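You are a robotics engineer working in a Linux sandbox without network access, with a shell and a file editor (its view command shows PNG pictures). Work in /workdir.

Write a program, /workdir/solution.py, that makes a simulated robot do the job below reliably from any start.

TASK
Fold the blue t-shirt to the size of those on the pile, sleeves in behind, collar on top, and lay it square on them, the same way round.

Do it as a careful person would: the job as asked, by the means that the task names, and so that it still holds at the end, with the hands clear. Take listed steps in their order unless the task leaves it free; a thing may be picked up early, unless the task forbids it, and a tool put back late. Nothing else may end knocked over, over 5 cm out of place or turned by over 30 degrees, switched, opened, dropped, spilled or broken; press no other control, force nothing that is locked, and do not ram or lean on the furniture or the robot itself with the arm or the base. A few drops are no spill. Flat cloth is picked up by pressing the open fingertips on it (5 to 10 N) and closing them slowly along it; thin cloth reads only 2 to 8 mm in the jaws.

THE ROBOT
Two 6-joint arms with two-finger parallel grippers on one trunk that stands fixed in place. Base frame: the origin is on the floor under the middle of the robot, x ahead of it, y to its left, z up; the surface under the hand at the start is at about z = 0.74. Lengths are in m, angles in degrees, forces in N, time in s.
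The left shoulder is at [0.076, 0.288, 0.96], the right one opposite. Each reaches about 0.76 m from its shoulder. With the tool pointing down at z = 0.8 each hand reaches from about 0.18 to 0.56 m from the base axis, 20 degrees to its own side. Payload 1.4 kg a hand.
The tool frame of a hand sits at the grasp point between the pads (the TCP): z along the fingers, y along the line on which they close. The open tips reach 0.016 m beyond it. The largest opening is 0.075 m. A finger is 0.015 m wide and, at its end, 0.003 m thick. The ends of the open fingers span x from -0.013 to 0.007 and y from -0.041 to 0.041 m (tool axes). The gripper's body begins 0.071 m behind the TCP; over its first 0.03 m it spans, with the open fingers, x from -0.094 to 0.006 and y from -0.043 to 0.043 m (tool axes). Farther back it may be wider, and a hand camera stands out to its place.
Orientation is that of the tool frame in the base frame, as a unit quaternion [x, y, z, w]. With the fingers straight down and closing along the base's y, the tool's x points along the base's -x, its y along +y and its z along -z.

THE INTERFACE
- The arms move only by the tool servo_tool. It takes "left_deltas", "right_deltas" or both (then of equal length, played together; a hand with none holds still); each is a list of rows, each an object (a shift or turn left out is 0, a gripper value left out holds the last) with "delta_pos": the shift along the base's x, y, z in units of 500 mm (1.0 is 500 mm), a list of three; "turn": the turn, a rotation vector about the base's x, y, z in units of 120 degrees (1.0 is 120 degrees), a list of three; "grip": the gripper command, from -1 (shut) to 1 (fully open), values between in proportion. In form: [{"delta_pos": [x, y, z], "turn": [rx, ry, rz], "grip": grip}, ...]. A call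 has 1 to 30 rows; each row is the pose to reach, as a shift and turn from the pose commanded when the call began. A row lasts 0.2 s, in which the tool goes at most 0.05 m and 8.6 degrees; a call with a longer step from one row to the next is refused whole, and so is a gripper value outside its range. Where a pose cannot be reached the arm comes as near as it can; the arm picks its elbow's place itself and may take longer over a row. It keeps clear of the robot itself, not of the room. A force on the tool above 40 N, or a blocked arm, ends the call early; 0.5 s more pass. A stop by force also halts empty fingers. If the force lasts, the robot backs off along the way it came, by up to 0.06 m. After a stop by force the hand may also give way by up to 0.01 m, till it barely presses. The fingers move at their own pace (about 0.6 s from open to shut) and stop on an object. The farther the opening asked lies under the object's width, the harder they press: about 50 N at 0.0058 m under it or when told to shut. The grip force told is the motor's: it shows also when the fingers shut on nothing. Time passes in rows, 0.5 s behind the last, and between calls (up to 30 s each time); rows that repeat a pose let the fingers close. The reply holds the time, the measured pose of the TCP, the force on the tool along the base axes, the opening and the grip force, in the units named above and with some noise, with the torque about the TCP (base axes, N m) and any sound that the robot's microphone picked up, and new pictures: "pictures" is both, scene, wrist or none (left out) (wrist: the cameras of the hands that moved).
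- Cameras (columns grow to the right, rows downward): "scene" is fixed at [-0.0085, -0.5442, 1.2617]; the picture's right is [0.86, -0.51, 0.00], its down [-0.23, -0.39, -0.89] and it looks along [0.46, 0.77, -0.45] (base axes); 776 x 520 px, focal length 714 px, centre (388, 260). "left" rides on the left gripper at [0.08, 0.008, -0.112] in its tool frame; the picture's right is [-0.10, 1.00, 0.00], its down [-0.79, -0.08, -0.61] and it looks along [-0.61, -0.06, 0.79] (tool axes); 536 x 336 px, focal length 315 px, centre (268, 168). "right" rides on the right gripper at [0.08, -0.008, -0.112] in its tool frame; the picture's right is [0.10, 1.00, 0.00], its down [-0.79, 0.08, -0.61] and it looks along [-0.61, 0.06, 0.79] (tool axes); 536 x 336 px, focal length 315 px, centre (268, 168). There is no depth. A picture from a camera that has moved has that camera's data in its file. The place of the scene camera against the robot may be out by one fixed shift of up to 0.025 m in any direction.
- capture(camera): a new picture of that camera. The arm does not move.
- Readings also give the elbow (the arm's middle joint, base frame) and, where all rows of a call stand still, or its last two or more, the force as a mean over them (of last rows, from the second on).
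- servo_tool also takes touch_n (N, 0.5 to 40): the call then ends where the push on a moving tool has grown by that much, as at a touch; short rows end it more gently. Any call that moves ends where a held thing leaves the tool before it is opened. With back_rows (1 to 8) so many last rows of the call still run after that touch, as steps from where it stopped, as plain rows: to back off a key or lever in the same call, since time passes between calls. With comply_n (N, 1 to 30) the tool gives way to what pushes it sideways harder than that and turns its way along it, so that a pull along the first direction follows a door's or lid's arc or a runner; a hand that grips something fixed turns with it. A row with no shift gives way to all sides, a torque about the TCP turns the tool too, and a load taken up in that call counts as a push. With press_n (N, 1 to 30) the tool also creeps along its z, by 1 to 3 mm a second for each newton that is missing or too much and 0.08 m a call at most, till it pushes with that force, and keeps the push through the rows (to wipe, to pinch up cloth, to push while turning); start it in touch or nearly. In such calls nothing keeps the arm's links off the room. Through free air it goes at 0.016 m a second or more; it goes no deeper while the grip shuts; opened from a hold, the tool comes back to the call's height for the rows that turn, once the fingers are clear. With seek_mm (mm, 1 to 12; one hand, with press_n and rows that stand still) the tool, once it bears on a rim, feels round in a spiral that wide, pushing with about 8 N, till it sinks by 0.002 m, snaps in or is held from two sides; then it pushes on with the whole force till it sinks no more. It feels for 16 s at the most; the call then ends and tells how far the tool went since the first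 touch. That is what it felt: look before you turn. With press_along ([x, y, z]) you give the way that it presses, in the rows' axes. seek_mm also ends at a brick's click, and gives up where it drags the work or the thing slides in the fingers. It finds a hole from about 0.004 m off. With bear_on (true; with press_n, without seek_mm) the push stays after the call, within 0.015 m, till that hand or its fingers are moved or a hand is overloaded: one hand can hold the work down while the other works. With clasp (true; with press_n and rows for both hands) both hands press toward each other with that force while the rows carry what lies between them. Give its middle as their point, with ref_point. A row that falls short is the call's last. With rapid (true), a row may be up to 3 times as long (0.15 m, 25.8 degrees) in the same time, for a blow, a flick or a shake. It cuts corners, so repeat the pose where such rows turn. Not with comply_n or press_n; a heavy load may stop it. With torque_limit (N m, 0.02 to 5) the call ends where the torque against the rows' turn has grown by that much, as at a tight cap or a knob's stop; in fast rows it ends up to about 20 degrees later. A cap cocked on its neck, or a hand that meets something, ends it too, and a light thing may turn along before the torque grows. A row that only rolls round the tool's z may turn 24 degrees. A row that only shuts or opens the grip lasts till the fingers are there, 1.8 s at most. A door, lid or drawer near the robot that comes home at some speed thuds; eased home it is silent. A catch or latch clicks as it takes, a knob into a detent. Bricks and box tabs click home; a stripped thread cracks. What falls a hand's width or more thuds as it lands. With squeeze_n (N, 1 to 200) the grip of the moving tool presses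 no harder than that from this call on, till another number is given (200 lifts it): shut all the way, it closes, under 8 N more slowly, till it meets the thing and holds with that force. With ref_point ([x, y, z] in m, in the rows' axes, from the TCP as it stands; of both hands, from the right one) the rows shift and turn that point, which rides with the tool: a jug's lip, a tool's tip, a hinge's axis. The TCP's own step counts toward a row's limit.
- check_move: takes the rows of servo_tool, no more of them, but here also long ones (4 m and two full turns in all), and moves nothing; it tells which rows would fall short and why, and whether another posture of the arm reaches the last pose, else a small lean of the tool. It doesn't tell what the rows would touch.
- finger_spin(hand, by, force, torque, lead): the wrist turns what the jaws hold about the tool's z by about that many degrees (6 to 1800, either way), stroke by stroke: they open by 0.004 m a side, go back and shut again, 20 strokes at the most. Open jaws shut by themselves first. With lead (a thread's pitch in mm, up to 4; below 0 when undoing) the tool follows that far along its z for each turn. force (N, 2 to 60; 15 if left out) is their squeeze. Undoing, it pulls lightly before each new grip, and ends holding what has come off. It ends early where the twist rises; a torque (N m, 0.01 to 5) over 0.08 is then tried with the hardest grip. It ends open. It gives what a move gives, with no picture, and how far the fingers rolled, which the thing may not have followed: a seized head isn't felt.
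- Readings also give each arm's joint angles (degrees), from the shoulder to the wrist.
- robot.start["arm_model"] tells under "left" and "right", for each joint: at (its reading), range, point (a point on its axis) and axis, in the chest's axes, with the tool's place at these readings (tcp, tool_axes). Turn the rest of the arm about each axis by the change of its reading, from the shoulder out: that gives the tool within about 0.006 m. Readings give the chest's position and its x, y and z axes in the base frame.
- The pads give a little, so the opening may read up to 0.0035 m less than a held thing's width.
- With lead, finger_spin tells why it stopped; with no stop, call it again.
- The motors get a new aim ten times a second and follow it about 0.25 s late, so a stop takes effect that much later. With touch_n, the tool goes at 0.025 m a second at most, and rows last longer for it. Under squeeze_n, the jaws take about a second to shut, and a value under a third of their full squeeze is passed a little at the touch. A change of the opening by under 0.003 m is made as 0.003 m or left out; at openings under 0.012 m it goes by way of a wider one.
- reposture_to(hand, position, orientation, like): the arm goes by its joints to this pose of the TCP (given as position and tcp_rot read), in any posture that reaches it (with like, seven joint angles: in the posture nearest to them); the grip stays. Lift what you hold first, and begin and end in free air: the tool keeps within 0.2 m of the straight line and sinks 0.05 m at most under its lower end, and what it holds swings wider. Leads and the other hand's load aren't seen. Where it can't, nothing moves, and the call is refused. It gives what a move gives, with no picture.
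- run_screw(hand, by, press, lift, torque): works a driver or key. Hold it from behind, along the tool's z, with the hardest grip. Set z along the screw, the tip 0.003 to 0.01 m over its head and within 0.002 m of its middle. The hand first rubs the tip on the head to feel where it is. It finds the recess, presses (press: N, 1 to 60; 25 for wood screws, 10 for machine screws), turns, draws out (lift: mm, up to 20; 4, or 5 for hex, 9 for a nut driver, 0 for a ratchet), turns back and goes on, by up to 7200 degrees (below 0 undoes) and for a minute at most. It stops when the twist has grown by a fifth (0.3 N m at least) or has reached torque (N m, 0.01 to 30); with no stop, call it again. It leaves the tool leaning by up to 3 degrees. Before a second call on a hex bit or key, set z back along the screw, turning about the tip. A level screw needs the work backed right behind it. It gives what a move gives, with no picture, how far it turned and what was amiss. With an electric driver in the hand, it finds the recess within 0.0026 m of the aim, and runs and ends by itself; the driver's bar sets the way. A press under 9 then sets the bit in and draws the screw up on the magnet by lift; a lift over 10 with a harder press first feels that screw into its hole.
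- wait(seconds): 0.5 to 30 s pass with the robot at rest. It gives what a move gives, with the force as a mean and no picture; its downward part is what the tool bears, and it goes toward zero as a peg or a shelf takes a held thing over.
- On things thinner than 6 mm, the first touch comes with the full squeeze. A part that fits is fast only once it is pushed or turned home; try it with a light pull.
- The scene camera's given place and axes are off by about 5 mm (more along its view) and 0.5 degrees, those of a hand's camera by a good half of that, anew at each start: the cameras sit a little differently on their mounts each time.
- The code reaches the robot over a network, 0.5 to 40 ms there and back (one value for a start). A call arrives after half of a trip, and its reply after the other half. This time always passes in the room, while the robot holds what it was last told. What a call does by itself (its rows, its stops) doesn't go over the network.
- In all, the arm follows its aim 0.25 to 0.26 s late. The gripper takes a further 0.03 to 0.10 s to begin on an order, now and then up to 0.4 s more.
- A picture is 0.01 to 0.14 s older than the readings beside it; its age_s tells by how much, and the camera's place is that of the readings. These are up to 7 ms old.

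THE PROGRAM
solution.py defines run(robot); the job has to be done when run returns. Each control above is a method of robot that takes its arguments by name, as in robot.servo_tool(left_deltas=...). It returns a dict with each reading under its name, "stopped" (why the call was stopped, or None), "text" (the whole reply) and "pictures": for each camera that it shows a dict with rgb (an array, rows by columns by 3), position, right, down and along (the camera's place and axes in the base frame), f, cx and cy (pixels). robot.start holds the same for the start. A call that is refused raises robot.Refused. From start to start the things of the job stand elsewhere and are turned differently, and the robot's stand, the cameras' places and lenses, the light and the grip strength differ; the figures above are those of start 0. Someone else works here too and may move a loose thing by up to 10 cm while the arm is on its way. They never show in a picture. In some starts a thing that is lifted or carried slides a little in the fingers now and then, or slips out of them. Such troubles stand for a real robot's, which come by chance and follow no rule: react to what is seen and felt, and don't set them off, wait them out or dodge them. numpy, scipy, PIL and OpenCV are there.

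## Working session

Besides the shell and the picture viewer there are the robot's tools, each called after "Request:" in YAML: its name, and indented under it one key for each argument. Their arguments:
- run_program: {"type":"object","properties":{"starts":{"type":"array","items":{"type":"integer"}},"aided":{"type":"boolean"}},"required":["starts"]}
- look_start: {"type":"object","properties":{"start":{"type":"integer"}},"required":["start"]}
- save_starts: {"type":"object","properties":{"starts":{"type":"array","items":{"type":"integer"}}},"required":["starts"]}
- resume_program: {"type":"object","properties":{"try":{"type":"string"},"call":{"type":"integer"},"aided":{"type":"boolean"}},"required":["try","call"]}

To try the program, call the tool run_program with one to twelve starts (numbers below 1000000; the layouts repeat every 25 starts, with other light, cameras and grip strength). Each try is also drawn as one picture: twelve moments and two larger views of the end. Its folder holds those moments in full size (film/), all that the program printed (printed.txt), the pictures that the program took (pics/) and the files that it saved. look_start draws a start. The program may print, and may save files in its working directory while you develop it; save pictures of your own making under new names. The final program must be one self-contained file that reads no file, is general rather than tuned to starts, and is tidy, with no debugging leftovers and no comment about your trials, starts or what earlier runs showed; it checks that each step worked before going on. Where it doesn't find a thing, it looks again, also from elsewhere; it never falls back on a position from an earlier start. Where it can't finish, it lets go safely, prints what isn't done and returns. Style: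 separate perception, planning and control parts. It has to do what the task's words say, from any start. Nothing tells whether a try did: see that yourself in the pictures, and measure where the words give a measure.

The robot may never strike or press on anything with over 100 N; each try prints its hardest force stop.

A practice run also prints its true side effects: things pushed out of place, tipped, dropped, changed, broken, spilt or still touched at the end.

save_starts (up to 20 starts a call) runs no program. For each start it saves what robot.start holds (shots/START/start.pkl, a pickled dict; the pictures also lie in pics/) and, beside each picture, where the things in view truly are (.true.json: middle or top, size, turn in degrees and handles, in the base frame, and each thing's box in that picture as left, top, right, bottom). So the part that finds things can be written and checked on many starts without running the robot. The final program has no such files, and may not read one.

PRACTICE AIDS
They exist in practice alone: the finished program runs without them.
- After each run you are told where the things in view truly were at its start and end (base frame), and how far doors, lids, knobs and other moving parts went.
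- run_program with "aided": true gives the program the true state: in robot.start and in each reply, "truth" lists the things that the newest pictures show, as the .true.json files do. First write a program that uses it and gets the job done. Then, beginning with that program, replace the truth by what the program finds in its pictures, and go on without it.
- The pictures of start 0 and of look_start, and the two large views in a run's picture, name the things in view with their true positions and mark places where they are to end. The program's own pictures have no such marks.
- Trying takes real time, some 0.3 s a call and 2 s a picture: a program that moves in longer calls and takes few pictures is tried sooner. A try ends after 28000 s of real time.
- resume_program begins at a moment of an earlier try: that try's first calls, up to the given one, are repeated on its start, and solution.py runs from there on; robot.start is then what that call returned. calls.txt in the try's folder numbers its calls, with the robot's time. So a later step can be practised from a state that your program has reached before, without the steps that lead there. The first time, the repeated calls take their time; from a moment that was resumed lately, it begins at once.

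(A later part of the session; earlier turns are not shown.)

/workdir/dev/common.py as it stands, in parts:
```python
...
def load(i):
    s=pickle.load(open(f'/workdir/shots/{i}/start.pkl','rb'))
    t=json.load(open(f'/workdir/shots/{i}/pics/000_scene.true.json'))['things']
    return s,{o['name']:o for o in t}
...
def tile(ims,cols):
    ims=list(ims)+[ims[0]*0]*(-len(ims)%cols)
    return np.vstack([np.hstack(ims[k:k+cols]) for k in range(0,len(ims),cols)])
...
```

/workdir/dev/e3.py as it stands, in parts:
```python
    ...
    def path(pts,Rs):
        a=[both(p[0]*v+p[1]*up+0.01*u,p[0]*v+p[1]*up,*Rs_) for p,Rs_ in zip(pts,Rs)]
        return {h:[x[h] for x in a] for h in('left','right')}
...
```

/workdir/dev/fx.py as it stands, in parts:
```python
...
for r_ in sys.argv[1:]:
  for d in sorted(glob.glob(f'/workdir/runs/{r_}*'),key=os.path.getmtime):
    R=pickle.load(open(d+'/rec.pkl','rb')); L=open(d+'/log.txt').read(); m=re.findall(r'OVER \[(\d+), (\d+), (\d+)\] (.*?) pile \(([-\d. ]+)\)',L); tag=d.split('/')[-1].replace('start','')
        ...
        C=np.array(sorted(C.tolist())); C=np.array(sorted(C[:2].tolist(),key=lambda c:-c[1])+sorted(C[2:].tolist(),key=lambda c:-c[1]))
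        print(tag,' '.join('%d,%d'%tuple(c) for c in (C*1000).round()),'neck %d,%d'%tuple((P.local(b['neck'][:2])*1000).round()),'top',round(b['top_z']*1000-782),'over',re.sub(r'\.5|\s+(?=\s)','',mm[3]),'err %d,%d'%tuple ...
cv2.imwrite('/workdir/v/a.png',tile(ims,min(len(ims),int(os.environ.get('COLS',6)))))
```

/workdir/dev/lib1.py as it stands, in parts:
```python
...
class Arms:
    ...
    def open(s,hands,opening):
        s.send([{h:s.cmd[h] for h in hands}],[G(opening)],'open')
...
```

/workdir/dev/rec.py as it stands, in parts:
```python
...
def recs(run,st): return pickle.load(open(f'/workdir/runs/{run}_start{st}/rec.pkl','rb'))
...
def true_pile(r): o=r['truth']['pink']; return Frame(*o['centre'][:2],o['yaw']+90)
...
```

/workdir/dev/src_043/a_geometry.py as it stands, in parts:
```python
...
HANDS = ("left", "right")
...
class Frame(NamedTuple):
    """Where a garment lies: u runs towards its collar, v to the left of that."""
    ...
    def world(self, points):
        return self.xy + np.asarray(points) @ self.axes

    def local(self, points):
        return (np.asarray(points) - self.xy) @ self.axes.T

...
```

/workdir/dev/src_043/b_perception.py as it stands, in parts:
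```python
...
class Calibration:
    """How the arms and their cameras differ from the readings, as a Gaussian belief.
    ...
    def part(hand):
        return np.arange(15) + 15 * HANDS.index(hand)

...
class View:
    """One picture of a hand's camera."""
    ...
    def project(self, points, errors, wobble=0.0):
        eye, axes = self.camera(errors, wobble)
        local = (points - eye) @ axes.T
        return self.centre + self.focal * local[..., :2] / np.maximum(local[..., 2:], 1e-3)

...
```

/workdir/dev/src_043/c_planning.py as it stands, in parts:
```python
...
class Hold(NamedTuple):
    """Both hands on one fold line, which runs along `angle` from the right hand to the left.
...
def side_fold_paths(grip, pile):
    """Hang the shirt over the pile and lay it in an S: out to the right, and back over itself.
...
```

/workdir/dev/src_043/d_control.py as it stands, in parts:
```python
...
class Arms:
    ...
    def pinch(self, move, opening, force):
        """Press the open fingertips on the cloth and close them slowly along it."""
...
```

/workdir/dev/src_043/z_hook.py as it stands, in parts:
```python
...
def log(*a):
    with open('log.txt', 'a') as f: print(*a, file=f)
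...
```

View /workdir/v/a.png

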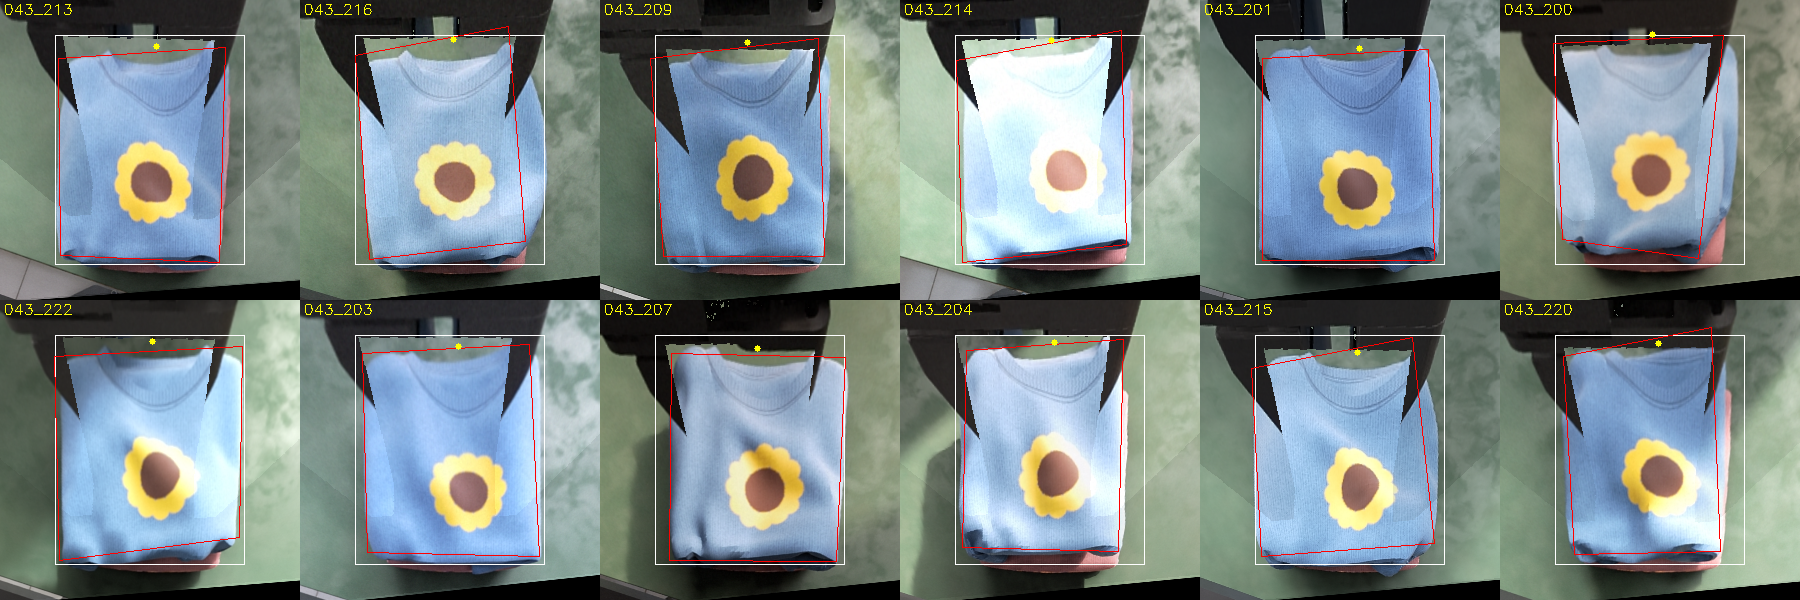

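```bash
cd /workdir; cat dev/rec.py; python - <<'EOF'
import sys; sys.path.insert(0,'/workdir/dev'); from rec import *
for st in (213,216,200,220,222):
    R=recs('043',st); t=R[-2]['truth']; print(st,{k:v for k,v in t['blue'].items() if k not in('box',)})
print(t['pink']); print(t['cream'])
EOF
cat runs/043_start220/log.txt | cut -c1-210 | sed -n '/measure_pile/,$p' | head -80
```

```text
import sys,os; sys.path.insert(0,'/workdir/dev'); from common import *
exec(''.join(open('/workdir/src/'+f).read() for f in sorted(os.listdir('/workdir/src')) if f[0] in 'abc'))
np.set_printoptions(suppress=True,precision=1,linewidth=200)
def recs(run,st): return pickle.load(open(f'/workdir/runs/{run}_start{st}/rec.pkl','rb'))
def calib(r):
    c=Calibration(); c.mean=r['mean'].copy(); c.covariance=r['cov'].copy(); return c
def true_pile(r): o=r['truth']['pink']; return Frame(*o['centre'][:2],o['yaw']+90)
def true_shirt(r): o,n=shirt_frame(r['truth']['blue']); return Frame(*o,bearing(n))
def overlay(r,shape,frame,mean=None,w=390,tag=''):
    v=View(r['reading'],r['hand']); im=r['reading']['pictures'][r['hand']]['rgb'][...,::-1].copy(); mean=r['mean'] if mean is None else mean
    if shape is not None:
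        for q in v.project(shape.edge(frame),mean[Calibration.part(r['hand'])]): cv2.circle(im,tuple(np.clip(q,-9999,9999).astype(int).tolist()),2,(0,0,255),-1)
    im=cv2.resize(im[::-1,::-1],(w,w*336//536),interpolation=cv2.INTER_AREA); cv2.putText(im,tag+' '+r['hand'][0],(3,14),0,.5,(0,255,255),1); return im
def recal(run,st):
    import re
    R=recs(run,st); L=open(f'/workdir/runs/{run}_start{st}/log.txt').read(); c=Calibration()
    for ids,f in re.findall(r'LOC the blue t-shirt \[([\d, ]+)\] ok \(([-\d. ]+)\)',L):
        locate(FLAT_SHIRT,[View(R[int(i)]['reading'],R[int(i)]['hand']) for i in ids.split(',')],c,Frame(*map(float,f.split())),True)
    return R,L,c
213 {'name': 'blue t-shirt', 'centre': [0.335, -0.142, 0.795], 'corners': [[0.222, -0.095, 0.8], [0.265, -0.249, 0.806], [0.471, -0.188, 0.795], [0.409, -0.033, 0.789]], 'top_z': 0.828, 'own_corners': [[0.42, -0.113, 0.788], [0.416, -0.11, 0.783], [0.331, -0.088, 0.782], [0.354, -0.185, 0.792]], 'lies_open': 0.26, 'neck': [0.45, -0.122, 0.785]}
216 {'name': 'blue t-shirt', 'centre': [0.327, -0.146, 0.796], 'corners': [[0.209, -0.101, 0.794], [0.269, -0.246, 0.798], [0.471, -0.17, 0.787], [0.401, -0.031, 0.79]], 'top_z': 0.832, 'own_corners': [[0.411, -0.102, 0.783], [0.398, -0.116, 0.783], [0.328, -0.105, 0.782], [0.367, -0.183, 0.799]], 'lies_open': 0.28, 'neck': [0.443, -0.121, 0.783]}
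200 {'name': 'blue t-shirt', 'centre': [0.336, -0.137, 0.796], 'corners': [[0.231, -0.085, 0.803], [0.25, -0.221, 0.782], [0.471, -0.183, 0.792], [0.417, -0.022, 0.788]], 'top_z': 0.834, 'own_corners': [[0.411, -0.096, 0.783], [0.413, -0.111, 0.783], [0.332, -0.097, 0.782], [0.37, -0.166, 0.798]], 'lies_open': 0.28, 'neck': [0.453, -0.115, 0.781]}
220 {'name': 'blue t-shirt', 'centre': [0.335, -0.145, 0.796], 'corners': [[0.222, -0.107, 0.794], [0.268, -0.246, 0.81], [0.479, -0.172, 0.794], [0.408, -0.039, 0.791]], 'top_z': 0.83, 'own_corners': [[0.41, -0.112, 0.794], [0.409, -0.095, 0.783], [0.329, -0.095, 0.782], [0.362, -0.186, 0.791]], 'lies_open': 0.25, 'neck': [0.448, -0.126, 0.793]}
222 {'name': 'blue t-shirt', 'centre': [0.325, -0.14, 0.794], 'corners': [[0.203, -0.087, 0.797], [0.277, -0.252, 0.8], [0.461, -0.199, 0.786], [0.396, -0.022, 0.788]], 'top_z': 0.826, 'own_corners': [[0.399, -0.103, 0.783], [0.414, -0.114, 0.783], [0.333, -0.086, 0.782], [0.35, -0.178, 0.798]], 'lies_open': 0.29, 'neck': [0.44, -0.112, 0.783]}
{'name': 'folded pink t-shirt', 'centre': [0.335, -0.141, 0.771], 'size': [0.189, 0.229, 0.021], 'yaw': -73.0, 'tilt': 0, 'foot_top_z': [0.761, 0.782]}
{'name': 'folded cream t-shirt', 'centre': [0.345, -0.135, 0.75], 'size': [0.189, 0.229, 0.021], 'yaw': -73.0, 'tilt': 0, 'foot_top_z': [0.738, 0.762]}
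#26 t=84 measure_pile.pile_views.fly | r [ 262. -177. 151.] e[-1. 0. 1.] 0.5d Fz 0.3 gap 0.0750 0N
#27 t=85 measure_pile.pile_views.grip | r [ 262. -178. 149.] e[-1. -0. -1.] 0.3d Fz 0.5 gap 0.0033 0N
#28 t=87 pile_views.rest.fly | r [ 268. -323. 235.] e[-2. -3. -5.] 0.7d Fz -2.0 gap 0.0750 0N
#29 t=91 measure_pile.pile_views.fly | l [ 290. -106. 153.] e[2. 1. 3.] 0.5d Fz -2.3 gap 0.0748 0N
LOC the pile [10, 11, 12] ok (0.341 -0.150 16.6) sup 0.85 spread 1.1 err [-2.6 -1.2] -0.4
   cal [ 0.4  0.7  0.4 -2.1  0.5  1.2] [-5.8 -4.   5.3] [ 1.7 -2.5  0.8] [-0.3 -0.   0.  -1.2  0.  -3.7] [-5.5  3.4  4.9] [ 1.7  1.4 -3.4]
#30 t=94 fold_onto_pile.meet_halved_shirt.fly | l [446. 150. 158.] e[-1. 1. -2.] 0.5d Fz 0.3 gap 0.0748 0N
#31 t=98 fold_onto_pile.meet_halved_shirt.fly | l [449. 148. 72.] e[ 2. -0. 2.] 0.8d Fz 0.0 gap 0.0748 0N | r [336. 44. 72.] e[-0. 0. 2.] 0.5d Fz 0.5 gap 0.0750 0N
LOC the half-folded t-shirt [13] ok (0.396 -0.024 43.0) sup 0.89 spread 7.1 neck [215.8  -0.9]
COL [14] [-2. -1.] 6.0 neck [36.6 -3.7]
#32 t=99 fold.take.pinch | l [457. 161. 26.] e[0. 0. 2.] 0.6d Fz 0.6 gap 0.0650 0N | r [344. 57. 27.] e[-2. -2. 0.] 0.4d Fz 0.5 gap 0.0650 0N
#33 t=102 fold.take.pinch | l [455. 161. 2.] e[11. -5. 17.] 3.2d Fz 7.5 gap 0.0650 0N | r [347. 61. 12.] e[17. 23. 33.] 6.3d Fz 13.2 gap 0.0650 0N
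#34 t=111 fold.take.pinch | l [454. 162. 4.] e[0. 0. 0.] 0.0d Fz 1.7 gap 0.0085 5N | r [349. 67. 15.] e[0. 0. 0.] 0.0d Fz 0.0 gap 0.0089 4N
  >> stopped in row 7 (right hand): the held thing left the tool; the commanded pose is now the measured one
#35 t=113 fold.take.pinch | l [454. 162. 1.] e[10. -4. 17.] 2.6d Fz 7.8 gap 0.0087 5N | r [348. 66. 12.] e[19. 27. 33.] 7.0d Fz 12.2 gap 0.0089 4N
#36 t=114 take.pinch.grip | l [454. 162. 1.] e[10. -4. 17.] 2.6d Fz 7.2 gap 0.0061 50N | r [349. 65. 12.] e[19. 27. 33.] 7.0d Fz 11.9 gap 0.0058 46N
#37 t=119 fold_onto_pile.fold.carry | l [387. -55. 369.] e[-4. 2. -3.] 1.5d Fz -5.2 gap 0.0060 50N | r [ 247. -104. 399.] e[ 3. -0. -3.] 1.4d Fz 2.1 gap 0.0057 45N
#38 t=126 fold_onto_pile.fold.carry | l [387. -75. 67.] e[-3. -5. -1.] 0.4d Fz -0.9 gap 0.0060 49N | r [ 242. -119. 66.] e[ 0. -3. -2.] 0.6d Fz 2.2 gap 0.0056 45N
#39 t=127 fold_onto_pile.pat.grip | l [386. -76. 67.] e[-3. -6. -1.] 0.6d Fz -0.7 gap 0.0300 0N | r [ 242. -118. 66.] e[ 0. -2. -2.] 0.4d Fz 1.1 gap 0.0295 0N
#40 t=128 fold_shirt.fold_onto_pile.pat | l [386. -64. 101.] e[-2. 1. -7.] 0.7d Fz -1.8 gap 0.0300 0N | r [ 239. -116. 103.] e[-2. -4. -5.] 1.0d Fz -4.1 gap 0.0295 0N
#41 t=130 fold_shirt.fold_onto_pile.pat | l [383. -53. 98.] e[-3. 1. -5.] 0.6d Fz 0.1 gap 0.0079 0N | r [ 236. -106. 101.] e[-2. -4. -2.] 0.9d Fz -0.1 gap 0.0093 0N
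#42 t=132 fold_shirt.fold_onto_pile.pat | l [386. -57. 49.] e[ 1. -3. 6.] 0.8d Fz 2.8 gap 0.0079 0N | r [ 239. -100. 54.] e[1. 1. 6.] 0.4d Fz 7.6 gap 0.0093 0N
#43 t=133 fold_shirt.fold_onto_pile.pat | l [383. -55. 87.] e[-3. -1. -6.] 0.5d Fz -2.3 gap 0.0079 0N | r [ 234. -104. 93.] e[-3. -3. -5.] 1.0d Fz -2.6 gap 0.0093 0N
#44 t=134 fold_shirt.fold_onto_pile.pat | l [383. -52. 186.] e[-2. 2. -7.] 0.6d Fz -3.0 gap 0.0079 0N | r [ 234. -104. 191.] e[-3. -3. -6.] 1.1d Fz -2.2 gap 0.0093 0N
#45 t=138 pile_views.rest.fly | l [271. 319. 237.] e[ 1. -1. -3.] 0.4d Fz -0.2 gap 0.0747 0N
#46 t=140 faults.pile_views.fly | r [ 258. -175. 150.] e[-2. -1. -0.] 0.1d Fz 1.7 gap 0.0747 0N
#47 t=142 faults.pile_views.grip | r [ 258. -176. 148.] e[-2. -1. -2.] 0.4d Fz 1.1 gap 0.0048 0N
#48 t=144 pile_views.rest.fly | r [ 268. -323. 236.] e[-2. -3. -4.] 1.0d Fz -1.6 gap 0.0748 0N
#49 t=148 faults.pile_views.fly | l [ 286. -102. 149.] e[-0. 2. -1.] 0.8d Fz -2.2 gap 0.0747 0N
COL [15] [ 17. -18.] 6.0 neck [23.   8.3]
COL [17] [ 31. -12.] 9.0 neck [8.7 3.4]
OVER [15, 16, 17] [  2.5  -6.5  -4.5 -19.5] pile (0.3414 -0.1502 16.6) true [0.344, -0.149, 0.771]
#50 t=151 return_pile.rest.fly | l [269. 319. 233.] e[-1. -1. -7.] 0.8d Fz -2.0 gap 0.0747 0N
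#51 t=156 slide_pile.push.fly | r [306. -18. 120.] e[ 0. -1. 0.] 0.9d Fz 0.5 gap 0.0748 0N
#52 t=157 return_pile.slide_pile.push | r [305. -17. 30.] e[-1. -1. 0.] 0.8d Fz 1.7 gap 0.0748 0N
#53 t=158 return_pile.slide_pile.push | r [305. -17. 12.] e[-1. -1. 1.] 0.8d Fz 0.1 gap 0.0748 0N
#54 t=164 return_pile.slide_pile.push | r [ 320. -390. 6.] e[-0. 2. -5.] 0.7d Fz -0.9 gap 0.0748 0N
#55 t=166 return_pile.slide_pile.push | r [ 310. -370. 154.] e[-3. -2. -7.] 0.2d Fz -1.3 gap 0.0748 0N
#56 t=169 spot_pile.overhead.fly | r [ 312. -498. 207.] e[-2. -0. -2.] 0.5d Fz -1.0 gap 0.0748 0N
PACKET [18] (0.3325 -0.4993 5.3) true [0.334, -0.484, 0.771]
#57 t=172 rest.fly | r [ 271. -325. 238.] e[ 1. -5. -2.] 1.1d Fz 1.3 gap 0.0748 0N
wall 982
```

View /workdir/runs/043_start220/film.png

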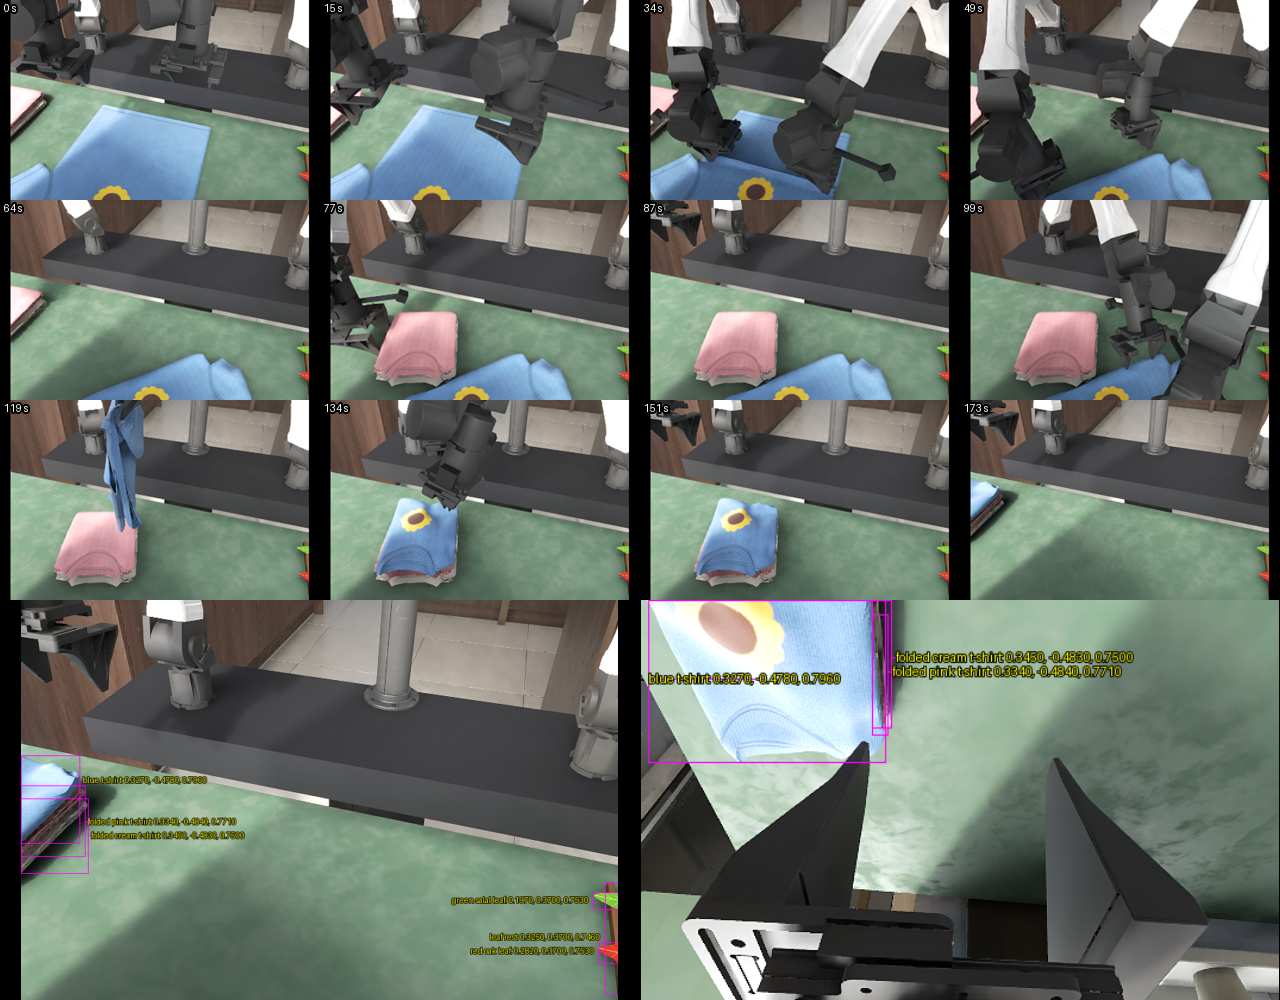

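```bash
cd /workdir; cat dev/fin.py; cat > dev/endc.py <<'EOF'
"""endc.py RUN: true corners at the very end, and the last overhead picture"""
import sys,glob,re; sys.path.insert(0,'/workdir/dev'); from rec import *
ims=[]; N=int(os.environ.get('N',300)); size=0.3; res=size/N
for r_ in sys.argv[1:]:
  for d in sorted(glob.glob(f'/workdir/runs/{r_}*'),key=os.path.getmtime):
    R=pickle.load(open(d+'/rec.pkl','rb')); tag=d.split('/')[-1].replace('start',''); r=R[-1]; P=true_pile(r); b=r['truth']['blue']
    v=View(r['reading'],r['hand'])
    U,V=np.meshgrid(np.linspace(size/2,-size/2,N),np.linspace(size/2,-size/2,N),indexing='ij')
    W=P.world(np.dstack([U,V])); px=v.project(np.dstack([W,np.clip(0.80-0.08*U,0.79,0.81)]),r['mean'][Calibration.part(r['hand'])]).astype('f4')-.5
    im=cv2.remap(np.ascontiguousarray(r['reading']['pictures'][r['hand']]['rgb']),px[...,0],px[...,1],cv2.INTER_CUBIC)[...,::-1].copy()
    q=lambda uv:(int((size/2-uv[1])/res),int((size/2-uv[0])/res))
    cv2.rectangle(im,q((.1145,.0945)),q((-.1145,-.0945)),(255,255,255),1); C=P.local(np.array(b['corners'])[:,:2])
    cv2.polylines(im,[np.array([q(c) for c in C])],True,(0,0,255),1); cv2.circle(im,q(P.local(b['neck'][:2])),3,(0,255,255),-1)
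    cv2.putText(im,tag,(3,14),0,.5,(0,255,255),1); ims.append(im)
    C=np.array(sorted(C.tolist())); C=np.array(sorted(C[:2].tolist(),key=lambda c:-c[1])+sorted(C[2:].tolist(),key=lambda c:-c[1]))
    print(tag,' '.join('%d,%d'%tuple(c) for c in (C*1000).round()),'neck %d,%d'%tuple((P.local(b['neck'][:2])*1000).round()),'top',round(b['top_z']*1000-782),'mid %d,%d'%tuple((P.local(b['centre'][:2])*1000).round()), b['lies_open'], [r['truth']['blue'].get('box')])
cv2.imwrite('/workdir/v/a.png',tile(ims,min(len(ims),int(os.environ.get('COLS',6)))))
EOF
python dev/endc.py 043
```

```text
"""fin.py RUN starts... : top-down view of the packet in the pile's true frame + numbers from the truth"""
import sys; sys.path.insert(0,'/workdir/dev'); from rec import *
import re
run=sys.argv[1]; ims=[]; N=360; size=0.32; res=size/N
for st in sys.argv[2:]:
    R=recs(run,st)
    L=open(f'/workdir/runs/{run}_start{st}/log.txt').read(); m=re.findall(r'OVER \[(\d+), (\d+), (\d+)\] (.*?) pile \(([-\d. ]+)\)',L)
    if not m: print(st,'no packet'); continue
    for mm in (m if os.environ.get('ALL') else m[-1:]):
        im=np.zeros((N,N,3),np.uint8); P=true_pile(R[int(mm[0])]); E=Frame(*map(float,mm[4].split()))
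        for i in (int(mm[1]),int(mm[0])):
            r=R[i]; v=View(r['reading'],r['hand'])
            U,V=np.meshgrid(np.linspace(size/2,-size/2,N),np.linspace(size/2,-size/2,N),indexing='ij')
            W=P.world(np.dstack([U,V])); px=v.project(np.dstack([W,np.full((N,N),0.797)]),r['mean'][Calibration.part(r['hand'])]).astype('f4')-.5
            a=cv2.remap(np.ascontiguousarray(r['reading']['pictures'][r['hand']]['rgb']),px[...,0],px[...,1],cv2.INTER_LINEAR)[...,::-1]; k=(v.sample(v.clear,px,0)>0)|(im.sum(2)==0); im[k]=a[k]
        q=lambda uv:(int((size/2-uv[1])/res),int((size/2-uv[0])/res))
        cv2.rectangle(im,q((.1145,.0945)),q((-.1145,-.0945)),(255,255,255),1)
        b=r['truth']['blue']; C=P.local(np.array(b['corners'])[:,:2])
        cv2.polylines(im,[np.array([q(c) for c in C])],True,(0,0,255),1); cv2.circle(im,q(P.local(b['neck'][:2])),4,(0,255,255),-1)
        for c in b['own_corners']: cv2.circle(im,q(P.local(c[:2])),3,(0,255,0),-1)
        cv2.putText(im,f'{st}',(3,14),0,.5,(0,255,255),1); ims.append(im)
        C=np.array(sorted(C.tolist())); C=np.array(sorted(C[:2].tolist(),key=lambda c:-c[1])+sorted(C[2:].tolist(),key=lambda c:-c[1]))
        print(st,'NL NR FL FR',(C*1000).round().astype(int).tolist(),'neck',(P.local(b['neck'][:2])*1000).round(),'top',b['top_z'],'over',mm[3],'pile err',(P.local(E.xy)*1000).round(),'%.1f'%(E.angle-P.angle),*re.findall(r'VAR (.*)',L))
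cv2.imwrite('/workdir/v/a.png',tile(ims,min(len(ims),4)))
043_213 -106,88 -110,-72 91,92 105,-74 neck 104,-5 top 46 mid -12,9 0.26 [None]
043_216 -108,80 -91,-76 96,94 125,-59 neck 111,-5 top 50 mid -7,4 0.27 [None]
043_209 -107,86 -107,-74 92,97 112,-70 neck 108,1 top 39 mid -8,6 0.27 [None]
043_214 -111,88 -95,-76 92,91 120,-72 neck 111,-3 top 42 mid -4,7 0.27 [None]
043_201 -109,88 -111,-84 92,87 100,-79 neck 101,-10 top 44 mid -14,3 0.28 [None]
043_200 -90,87 -110,-48 107,96 114,-74 neck 115,-4 top 51 mid -3,8 0.28 [None]
043_222 -112,89 -87,-90 92,96 104,-91 neck 109,-2 top 44 mid -9,3 0.29 [None]
043_203 -102,81 -106,-90 96,88 106,-79 neck 103,-9 top 35 mid -10,3 0.27 [None]
043_207 -109,82 -112,-85 98,77 93,-95 neck 102,-9 top 50 mid -15,-1 0.27 [None]
043_204 -99,87 -101,-69 99,84 111,-72 neck 107,-4 top 50 mid -6,7 0.25 [None]
043_215 -114,82 -95,-84 80,97 111,-64 neck 97,-8 top 51 mid -18,7 0.27 [None]
043_220 -103,78 -102,-69 94,85 123,-63 neck 107,-10 top 47 mid -7,6 0.25 [None]
```

View /workdir/v/a.png

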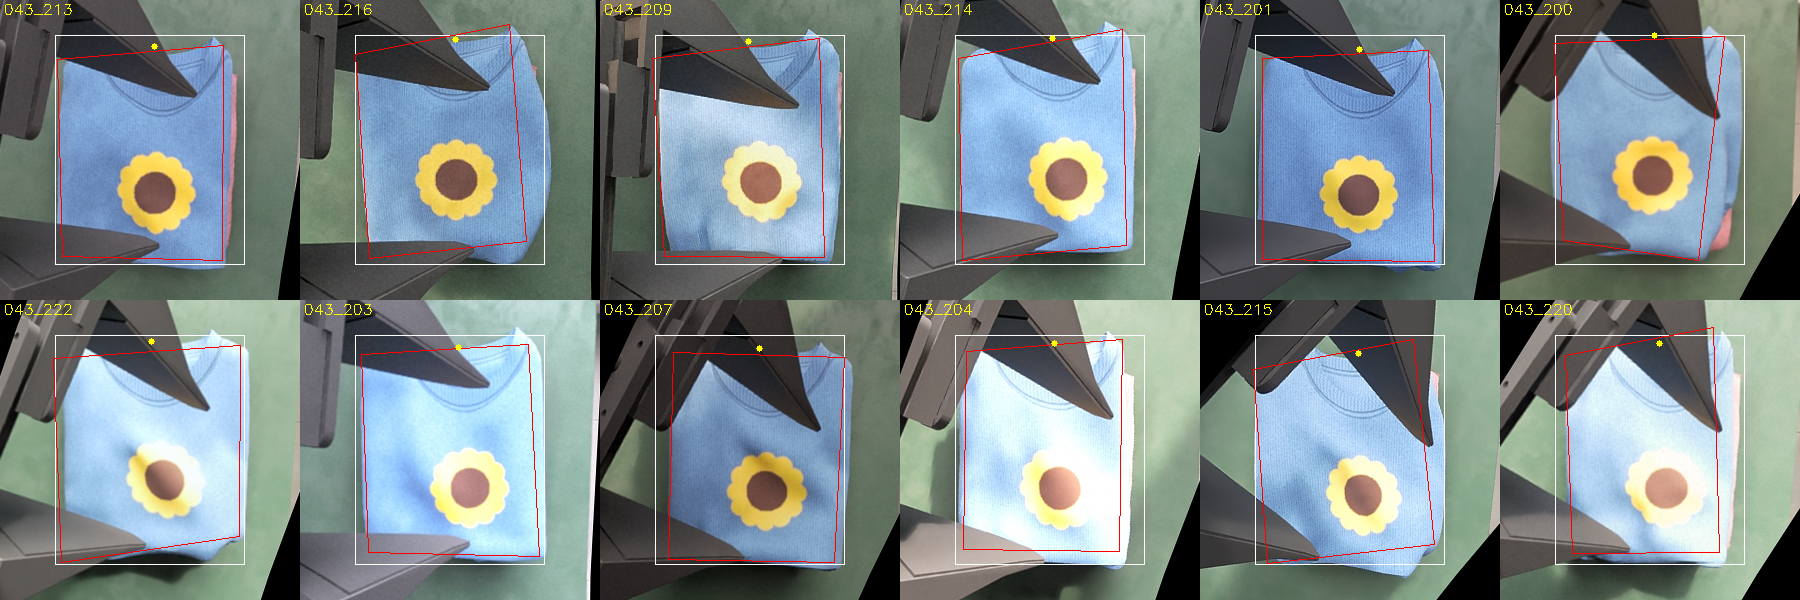

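```bash
cd /workdir; ls runs/043_start220/film runs/043_start220; python - <<'EOF'
import cv2,glob,numpy as np,sys
sys.path.insert(0,'/workdir/dev'); from common import *
ims=[]
for st in (213,216,209,214,201,200,222,203,207,204,215,220):
    fs=sorted(glob.glob(f'/workdir/runs/043_start{st}/film/*')); im=cv2.imread(fs[10]); 
    h=cv2.cvtColor(im,cv2.COLOR_BGR2HSV); m=((h[...,0]>95)&(h[...,0]<115)&(h[...,1]>50)&(h[...,2]>120)).astype('u1'); m=cv2.morphologyEx(m,cv2.MORPH_OPEN,np.ones((5,5)))
    ys,xs=np.nonzero(m); cx,cy=(int(np.median(xs)),int(np.median(ys))) if len(xs) else (300,300)
    im=cv2.copyMakeBorder(im,200,200,200,200,0); c=im[cy+200-110:cy+200+130,cx+200-140:cx+200+140]; c=cv2.resize(c,(448,384),interpolation=cv2.INTER_CUBIC); cv2.putText(c,str(st),(3,14),0,.5,(0,255,255),1); ims.append(c)
cv2.imwrite('/workdir/v/a.png',tile(ims,4))
EOF
```

```text
runs/043_start220:
calls.txt
film
film.png
log.txt
pics
printed.txt
rec.pkl
solution.py

runs/043_start220/film:
00_0s.png
01_15s.png
02_34s.png
03_49s.png
04_64s.png
05_77s.png
06_87s.png
07_99s.png
08_119s.png
09_134s.png
10_151s.png
11_173s.png
```

View /workdir/v/a.png

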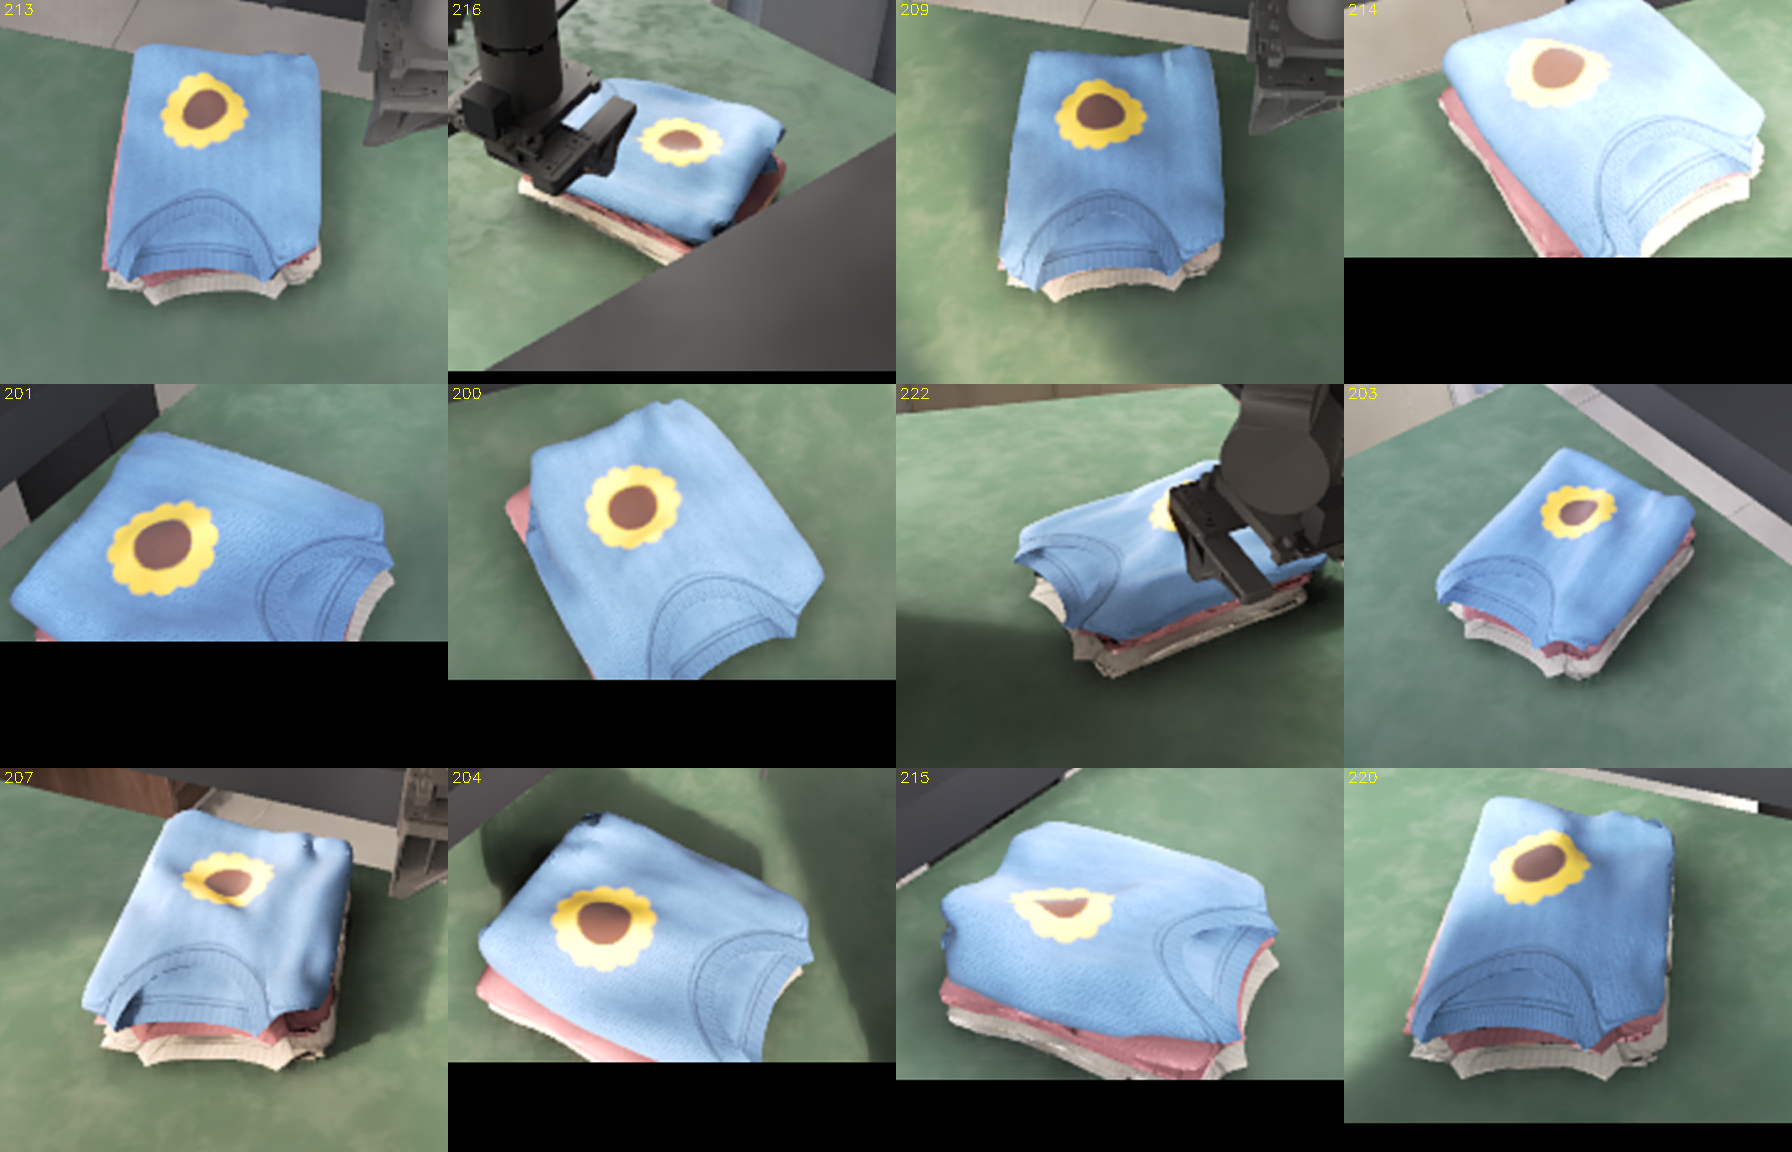

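```bash
cd /workdir; cat > dev/half.py <<'EOF'
"""half.py RUN starts: top-down of the halved shirt"""
import sys,re; sys.path.insert(0,'/workdir/dev'); from rec import *
run=sys.argv[1]; ims=[]; res=0.0013
for st in sys.argv[2:]:
    R=recs(run,st); L=open(f'/workdir/runs/{run}_start{st}/log.txt').read(); m=re.findall(r'LOC the half-folded t-shirt \[(\d+)\] ok \(([-\d. ]+)\)',L)
    r=R[int(m[0][0])]; F=Frame(*map(float,m[0][1].split())); v=View(r['reading'],r['hand'])
    U,V=np.meshgrid(np.arange(0.27,-0.04,-res),np.arange(0.29,-0.29,-res),indexing='ij')
    px=v.project(np.dstack([F.world(np.dstack([U,V])),np.full(U.shape,0.75)]),r['mean'][Calibration.part(r['hand'])]).astype('f4')-.5
    im=cv2.remap(np.ascontiguousarray(r['reading']['pictures'][r['hand']]['rgb']),px[...,0],px[...,1],cv2.INTER_CUBIC)[...,::-1].copy()
    q=lambda uv:(int((0.29-uv[1])/res),int((0.27-uv[0])/res)); b=r['truth']['blue']
    for c in b['own_corners']: cv2.circle(im,q(F.local(c[:2])),3,(0,0,255),-1)
    cv2.putText(im,st,(3,14),0,.5,(0,255,255),1); ims.append(im)
    gaps=[re.findall(r'gap (\S+)',l) for l in L.split('\n') if 'take.pinch.grip' in l]
    print(st,'(%.3f %.3f %.0f)'%F,(F.local(np.array(b['own_corners'])[:,:2])*1000).round().astype(int).tolist(),'top',round(b['top_z']*1000-740),gaps)
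cv2.imwrite('/workdir/v/a.png',tile(ims,4))
EOF
python dev/half.py 043 213 214 209 201 203 216 200 222 207 204 215 220
```

```text
213 (0.404 -0.018 49) [[180, 184], [209, -141], [120, -172], [97, 231]] top 28 [['0.0034', '0.0036'], ['0.0077', '0.0079']]
214 (0.391 -0.005 52) [[200, 150], [199, -172], [97, -193], [127, 178]] top 34 [['0.0037', '0.0041'], ['0.0078', '0.0074']]
209 (0.403 -0.024 52) [[184, 179], [185, -147], [105, -178], [102, 180]] top 23 [['0.0038', '0.0035'], ['0.0081', '0.0078']]
201 (0.405 -0.020 51) [[208, 167], [206, -158], [110, -177], [107, 181]] top 31 [['0.0036', '0.0036'], ['0.0065', '0.0070']]
203 (0.407 -0.016 51) [[194, 161], [172, -161], [94, -182], [141, 189]] top 26 [['0.0038', '0.0038'], ['0.0084', '0.0055']]
216 (0.405 -0.012 48) [[185, 177], [191, -151], [106, -184], [137, 220]] top 29 [['0.0037', '0.0044'], ['0.0078', '0.0070']]
200 (0.403 -0.013 47) [[166, 181], [196, -146], [108, -181], [131, 193]] top 29 [['0.0037', '0.0037'], ['0.0065', '0.0071']]
222 (0.399 -0.014 46) [[179, 173], [196, -154], [109, -189], [129, 226]] top 28 [['0.0037', '0.0046'], ['0.0082', '0.0085']]
207 (0.397 -0.034 44) [[194, 169], [197, -161], [115, -189], [101, 194]] top 31 [['0.0040', '0.0040'], ['0.0076', '0.0067']]
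204 (0.403 -0.018 51) [[201, 161], [196, -154], [111, -170], [101, 186]] top 30 [['0.0037', '0.0037'], ['0.0068', '0.0081']]
215 (0.400 -0.052 48) [[187, 169], [208, -157], [108, -189], [109, 177]] top 32 [['0.0039', '0.0046'], ['0.0055', '0.0090']]
220 (0.404 -0.022 43) [[163, 166], [183, -125], [99, -169], [94, 185]] top 24 [['0.0034', '0.0042'], ['0.0061', '0.0058']]
```

View /workdir/v/a.png

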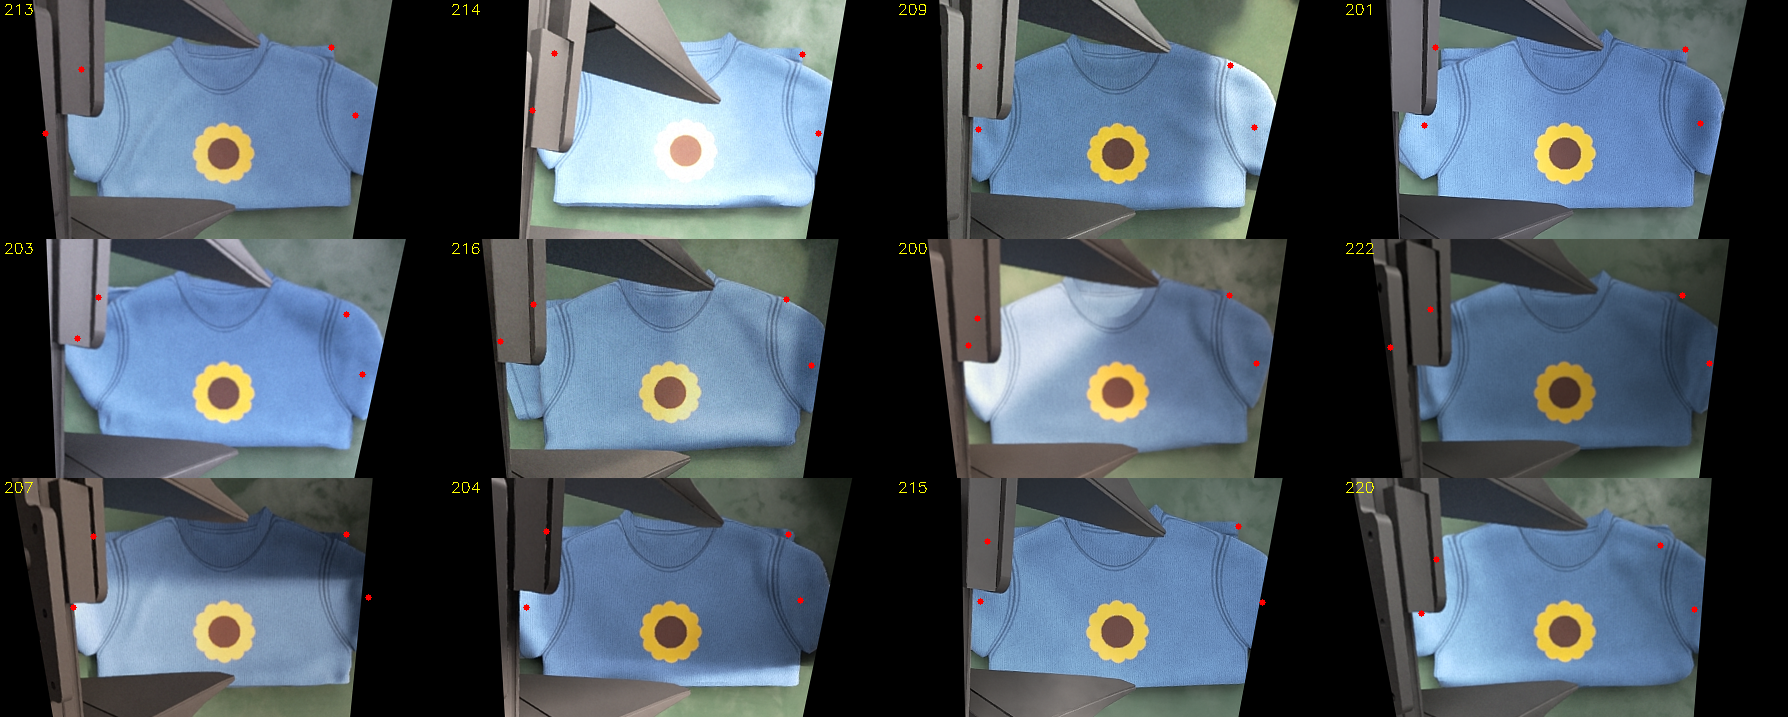

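```bash
cd /workdir; cat dev/state.py; cat dev/snaps.py; python dev/state.py 043 207 220 204 215 222 200 216; python - <<'EOF'
import sys; sys.path.insert(0,'/workdir/dev'); from rec import *
S=pickle.load(open('/workdir/dev/states/043_207.pkl','rb')); g=Hold(*S['grip']); P=Frame(*S['pile'])
for i,m in enumerate(side_fold_paths(g,P)[1]): print(i+1,[(P.local(m[h].tip[:2])*1000).round().tolist()+[round(m[h].tip[2]*1000-782)] for h in HANDS])
EOF
```

```text
"""state.py RUN starts: rebuild the program's state where the shirt hangs over the pile -> dev/states/RUN_start.pkl"""
import sys,os,re; sys.path.insert(0,'/workdir/dev'); from common import *
RUN=sys.argv[1]; os.makedirs('/workdir/dev/states',exist_ok=True)
for st in sys.argv[2:]:
    D=f'/workdir/runs/{RUN}_start{st}'; src=open(D+'/solution.py').read(); G={}; exec(src[:src.index('# ---- development hook')],G); globals().update({k:v for k,v in G.items() if not k.startswith('__')})
    G['LAY'].update({k:v for k,v in G['VARS'].get(int(st),{}).items() if k in G['LAY']})
    L=open(D+'/log.txt').read(); R=pickle.load(open(D+'/rec.pkl','rb'))
    i=int(re.findall(r'LOC the half-folded t-shirt \[(\d+)\]',L)[-1]); seen=Frame(*map(float,re.findall(r'LOC the half-folded t-shirt \[\d+\] ok \(([-\d. ]+)\)',L)[-1].split()))
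    col=re.search(r'COL \[%d\] \[([-\d. ]+)\]'%(i+1),L).group(1); neck=seen.shifted(COLLAR_ON_HALVED).shifted(*np.array(col.split(),float)/1000)
    pile=Frame(*map(float,re.search(r'OVER .*? pile \(([-\d. ]+)\)',L).group(1).split()))
    c=Calibration(); c.mean,c.covariance=R[i]['mean'],R[i]['cov']; grip=side_fold_grip(seen,neck,c); carry=side_fold_paths(grip,pile)[0]
    sent={h:c.reading(h,within_reach(h,[m[h] for m in carry],c)[-1]) for h in HANDS}
    ns=[int(n) for n in re.findall(r'#(\d+) t=\d+ fold_onto_pile.fold.carry',L)]
    calls=[l.split() for l in open(D+'/calls.txt') if l[0].isdigit()]; servo=[int(l[0]) for l in calls if l[-1]=='servo_tool']
    pickle.dump(dict(mean=c.mean,cov=c.covariance,sent={h:tuple(p) for h,p in sent.items()},pile=tuple(pile),grip=tuple(grip),home=tuple(R[0]['truth']['pink']['centre'][:2]) if 'pink' in R[0]['truth'] else None),open(f'/workdir/dev/states/{RUN}_{st}.pkl','wb'))
    print(st,'carry calls',[servo[n-1] for n in ns],'span %.3f'%grip.span,np.round(sent['left'].tip,3),'scene',np.round(json.load(open(sorted(__import__('glob').glob(f'/workdir/shots/{int(st)%25}/pics/*scene.json'))[0]))['position'],2))
import sys,glob,os; sys.path.insert(0,'/workdir/dev'); from common import *
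cams=sys.argv[1].split(','); w=int(sys.argv[2]); ims=[]; n=0
for r in sys.argv[3:]:
    d=glob.glob(f'/workdir/runs/{r}_*')[0]
    for cam in cams:
        fs=sorted(glob.glob(d+f'/snap_*_{cam}.jpg')); n=len(fs)
        for f in fs:
            im=cv2.resize(cv2.imread(f),(w,w*2//3),interpolation=cv2.INTER_AREA); cv2.putText(im,r+' '+f.split('_')[-2],(3,14),0,.5,(0,255,255),1); ims.append(im)
cv2.imwrite('/workdir/v/a.png',tile(ims,int(os.environ.get('COLS',n))))
207 carry calls [51, 52] span 0.152 [ 0.374 -0.079  1.119] scene [0.78 0.03 1.35]
220 carry calls [52, 53] span 0.151 [ 0.386 -0.051  1.111] scene [-0.15 -0.36  1.3 ]
204 carry calls [50, 51] span 0.160 [ 0.396 -0.056  1.107] scene [0.6  0.34 1.34]
215 carry calls [51, 52] span 0.152 [ 0.369 -0.091  1.119] scene [ 0.75 -0.44  1.27]
222 carry calls [50, 51] span 0.152 [ 0.374 -0.053  1.122] scene [ 0.34 -0.56  1.25]
200 carry calls [54, 55] span 0.142 [ 0.378 -0.045  1.112] scene [-0.01 -0.54  1.26]
216 carry calls [50, 51] span 0.158 [ 0.38  -0.055  1.116] scene [ 0.67 -0.12  1.41]
1 [[75.0, 75.0, 320], [-81.0, 73.0, 350]]
2 [[75.0, 75.0, 310], [-81.0, 73.0, 340]]
3 [[75.0, 62.0, 296], [-81.0, 60.0, 326]]
4 [[75.0, 49.0, 282], [-81.0, 46.0, 312]]
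5 [[75.0, 36.0, 268], [-81.0, 33.0, 298]]
6 [[75.0, 23.0, 254], [-81.0, 20.0, 284]]
7 [[75.0, 10.0, 240], [-81.0, 7.0, 270]]
8 [[75.0, -3.0, 226], [-81.0, -6.0, 256]]
9 [[75.0, -16.0, 212], [-81.0, -19.0, 242]]
10 [[75.0, -29.0, 198], [-81.0, -32.0, 228]]
11 [[75.0, -42.0, 184], [-81.0, -45.0, 214]]
12 [[75.0, -55.0, 170], [-81.0, -58.0, 200]]
13 [[75.0, -68.0, 156], [-81.0, -71.0, 186]]
14 [[75.0, -82.0, 142], [-81.0, -84.0, 172]]
15 [[75.0, -95.0, 128], [-81.0, -97.0, 158]]
16 [[74.0, -78.0, 122], [-82.0, -81.0, 147]]
17 [[73.0, -62.0, 117], [-83.0, -65.0, 137]]
18 [[73.0, -46.0, 111], [-84.0, -48.0, 126]]
19 [[72.0, -29.0, 105], [-84.0, -32.0, 115]]
20 [[71.0, -13.0, 99], [-85.0, -16.0, 104]]
21 [[70.0, 3.0, 94], [-86.0, 1.0, 94]]
22 [[70.0, 15.0, 77], [-86.0, 12.0, 77]]
23 [[70.0, 27.0, 61], [-86.0, 24.0, 61]]
24 [[70.0, 38.0, 45], [-86.0, 36.0, 45]]
25 [[70.0, 51.0, 36], [-86.0, 48.0, 36]]
26 [[70.0, 63.0, 26], [-86.0, 61.0, 26]]
```

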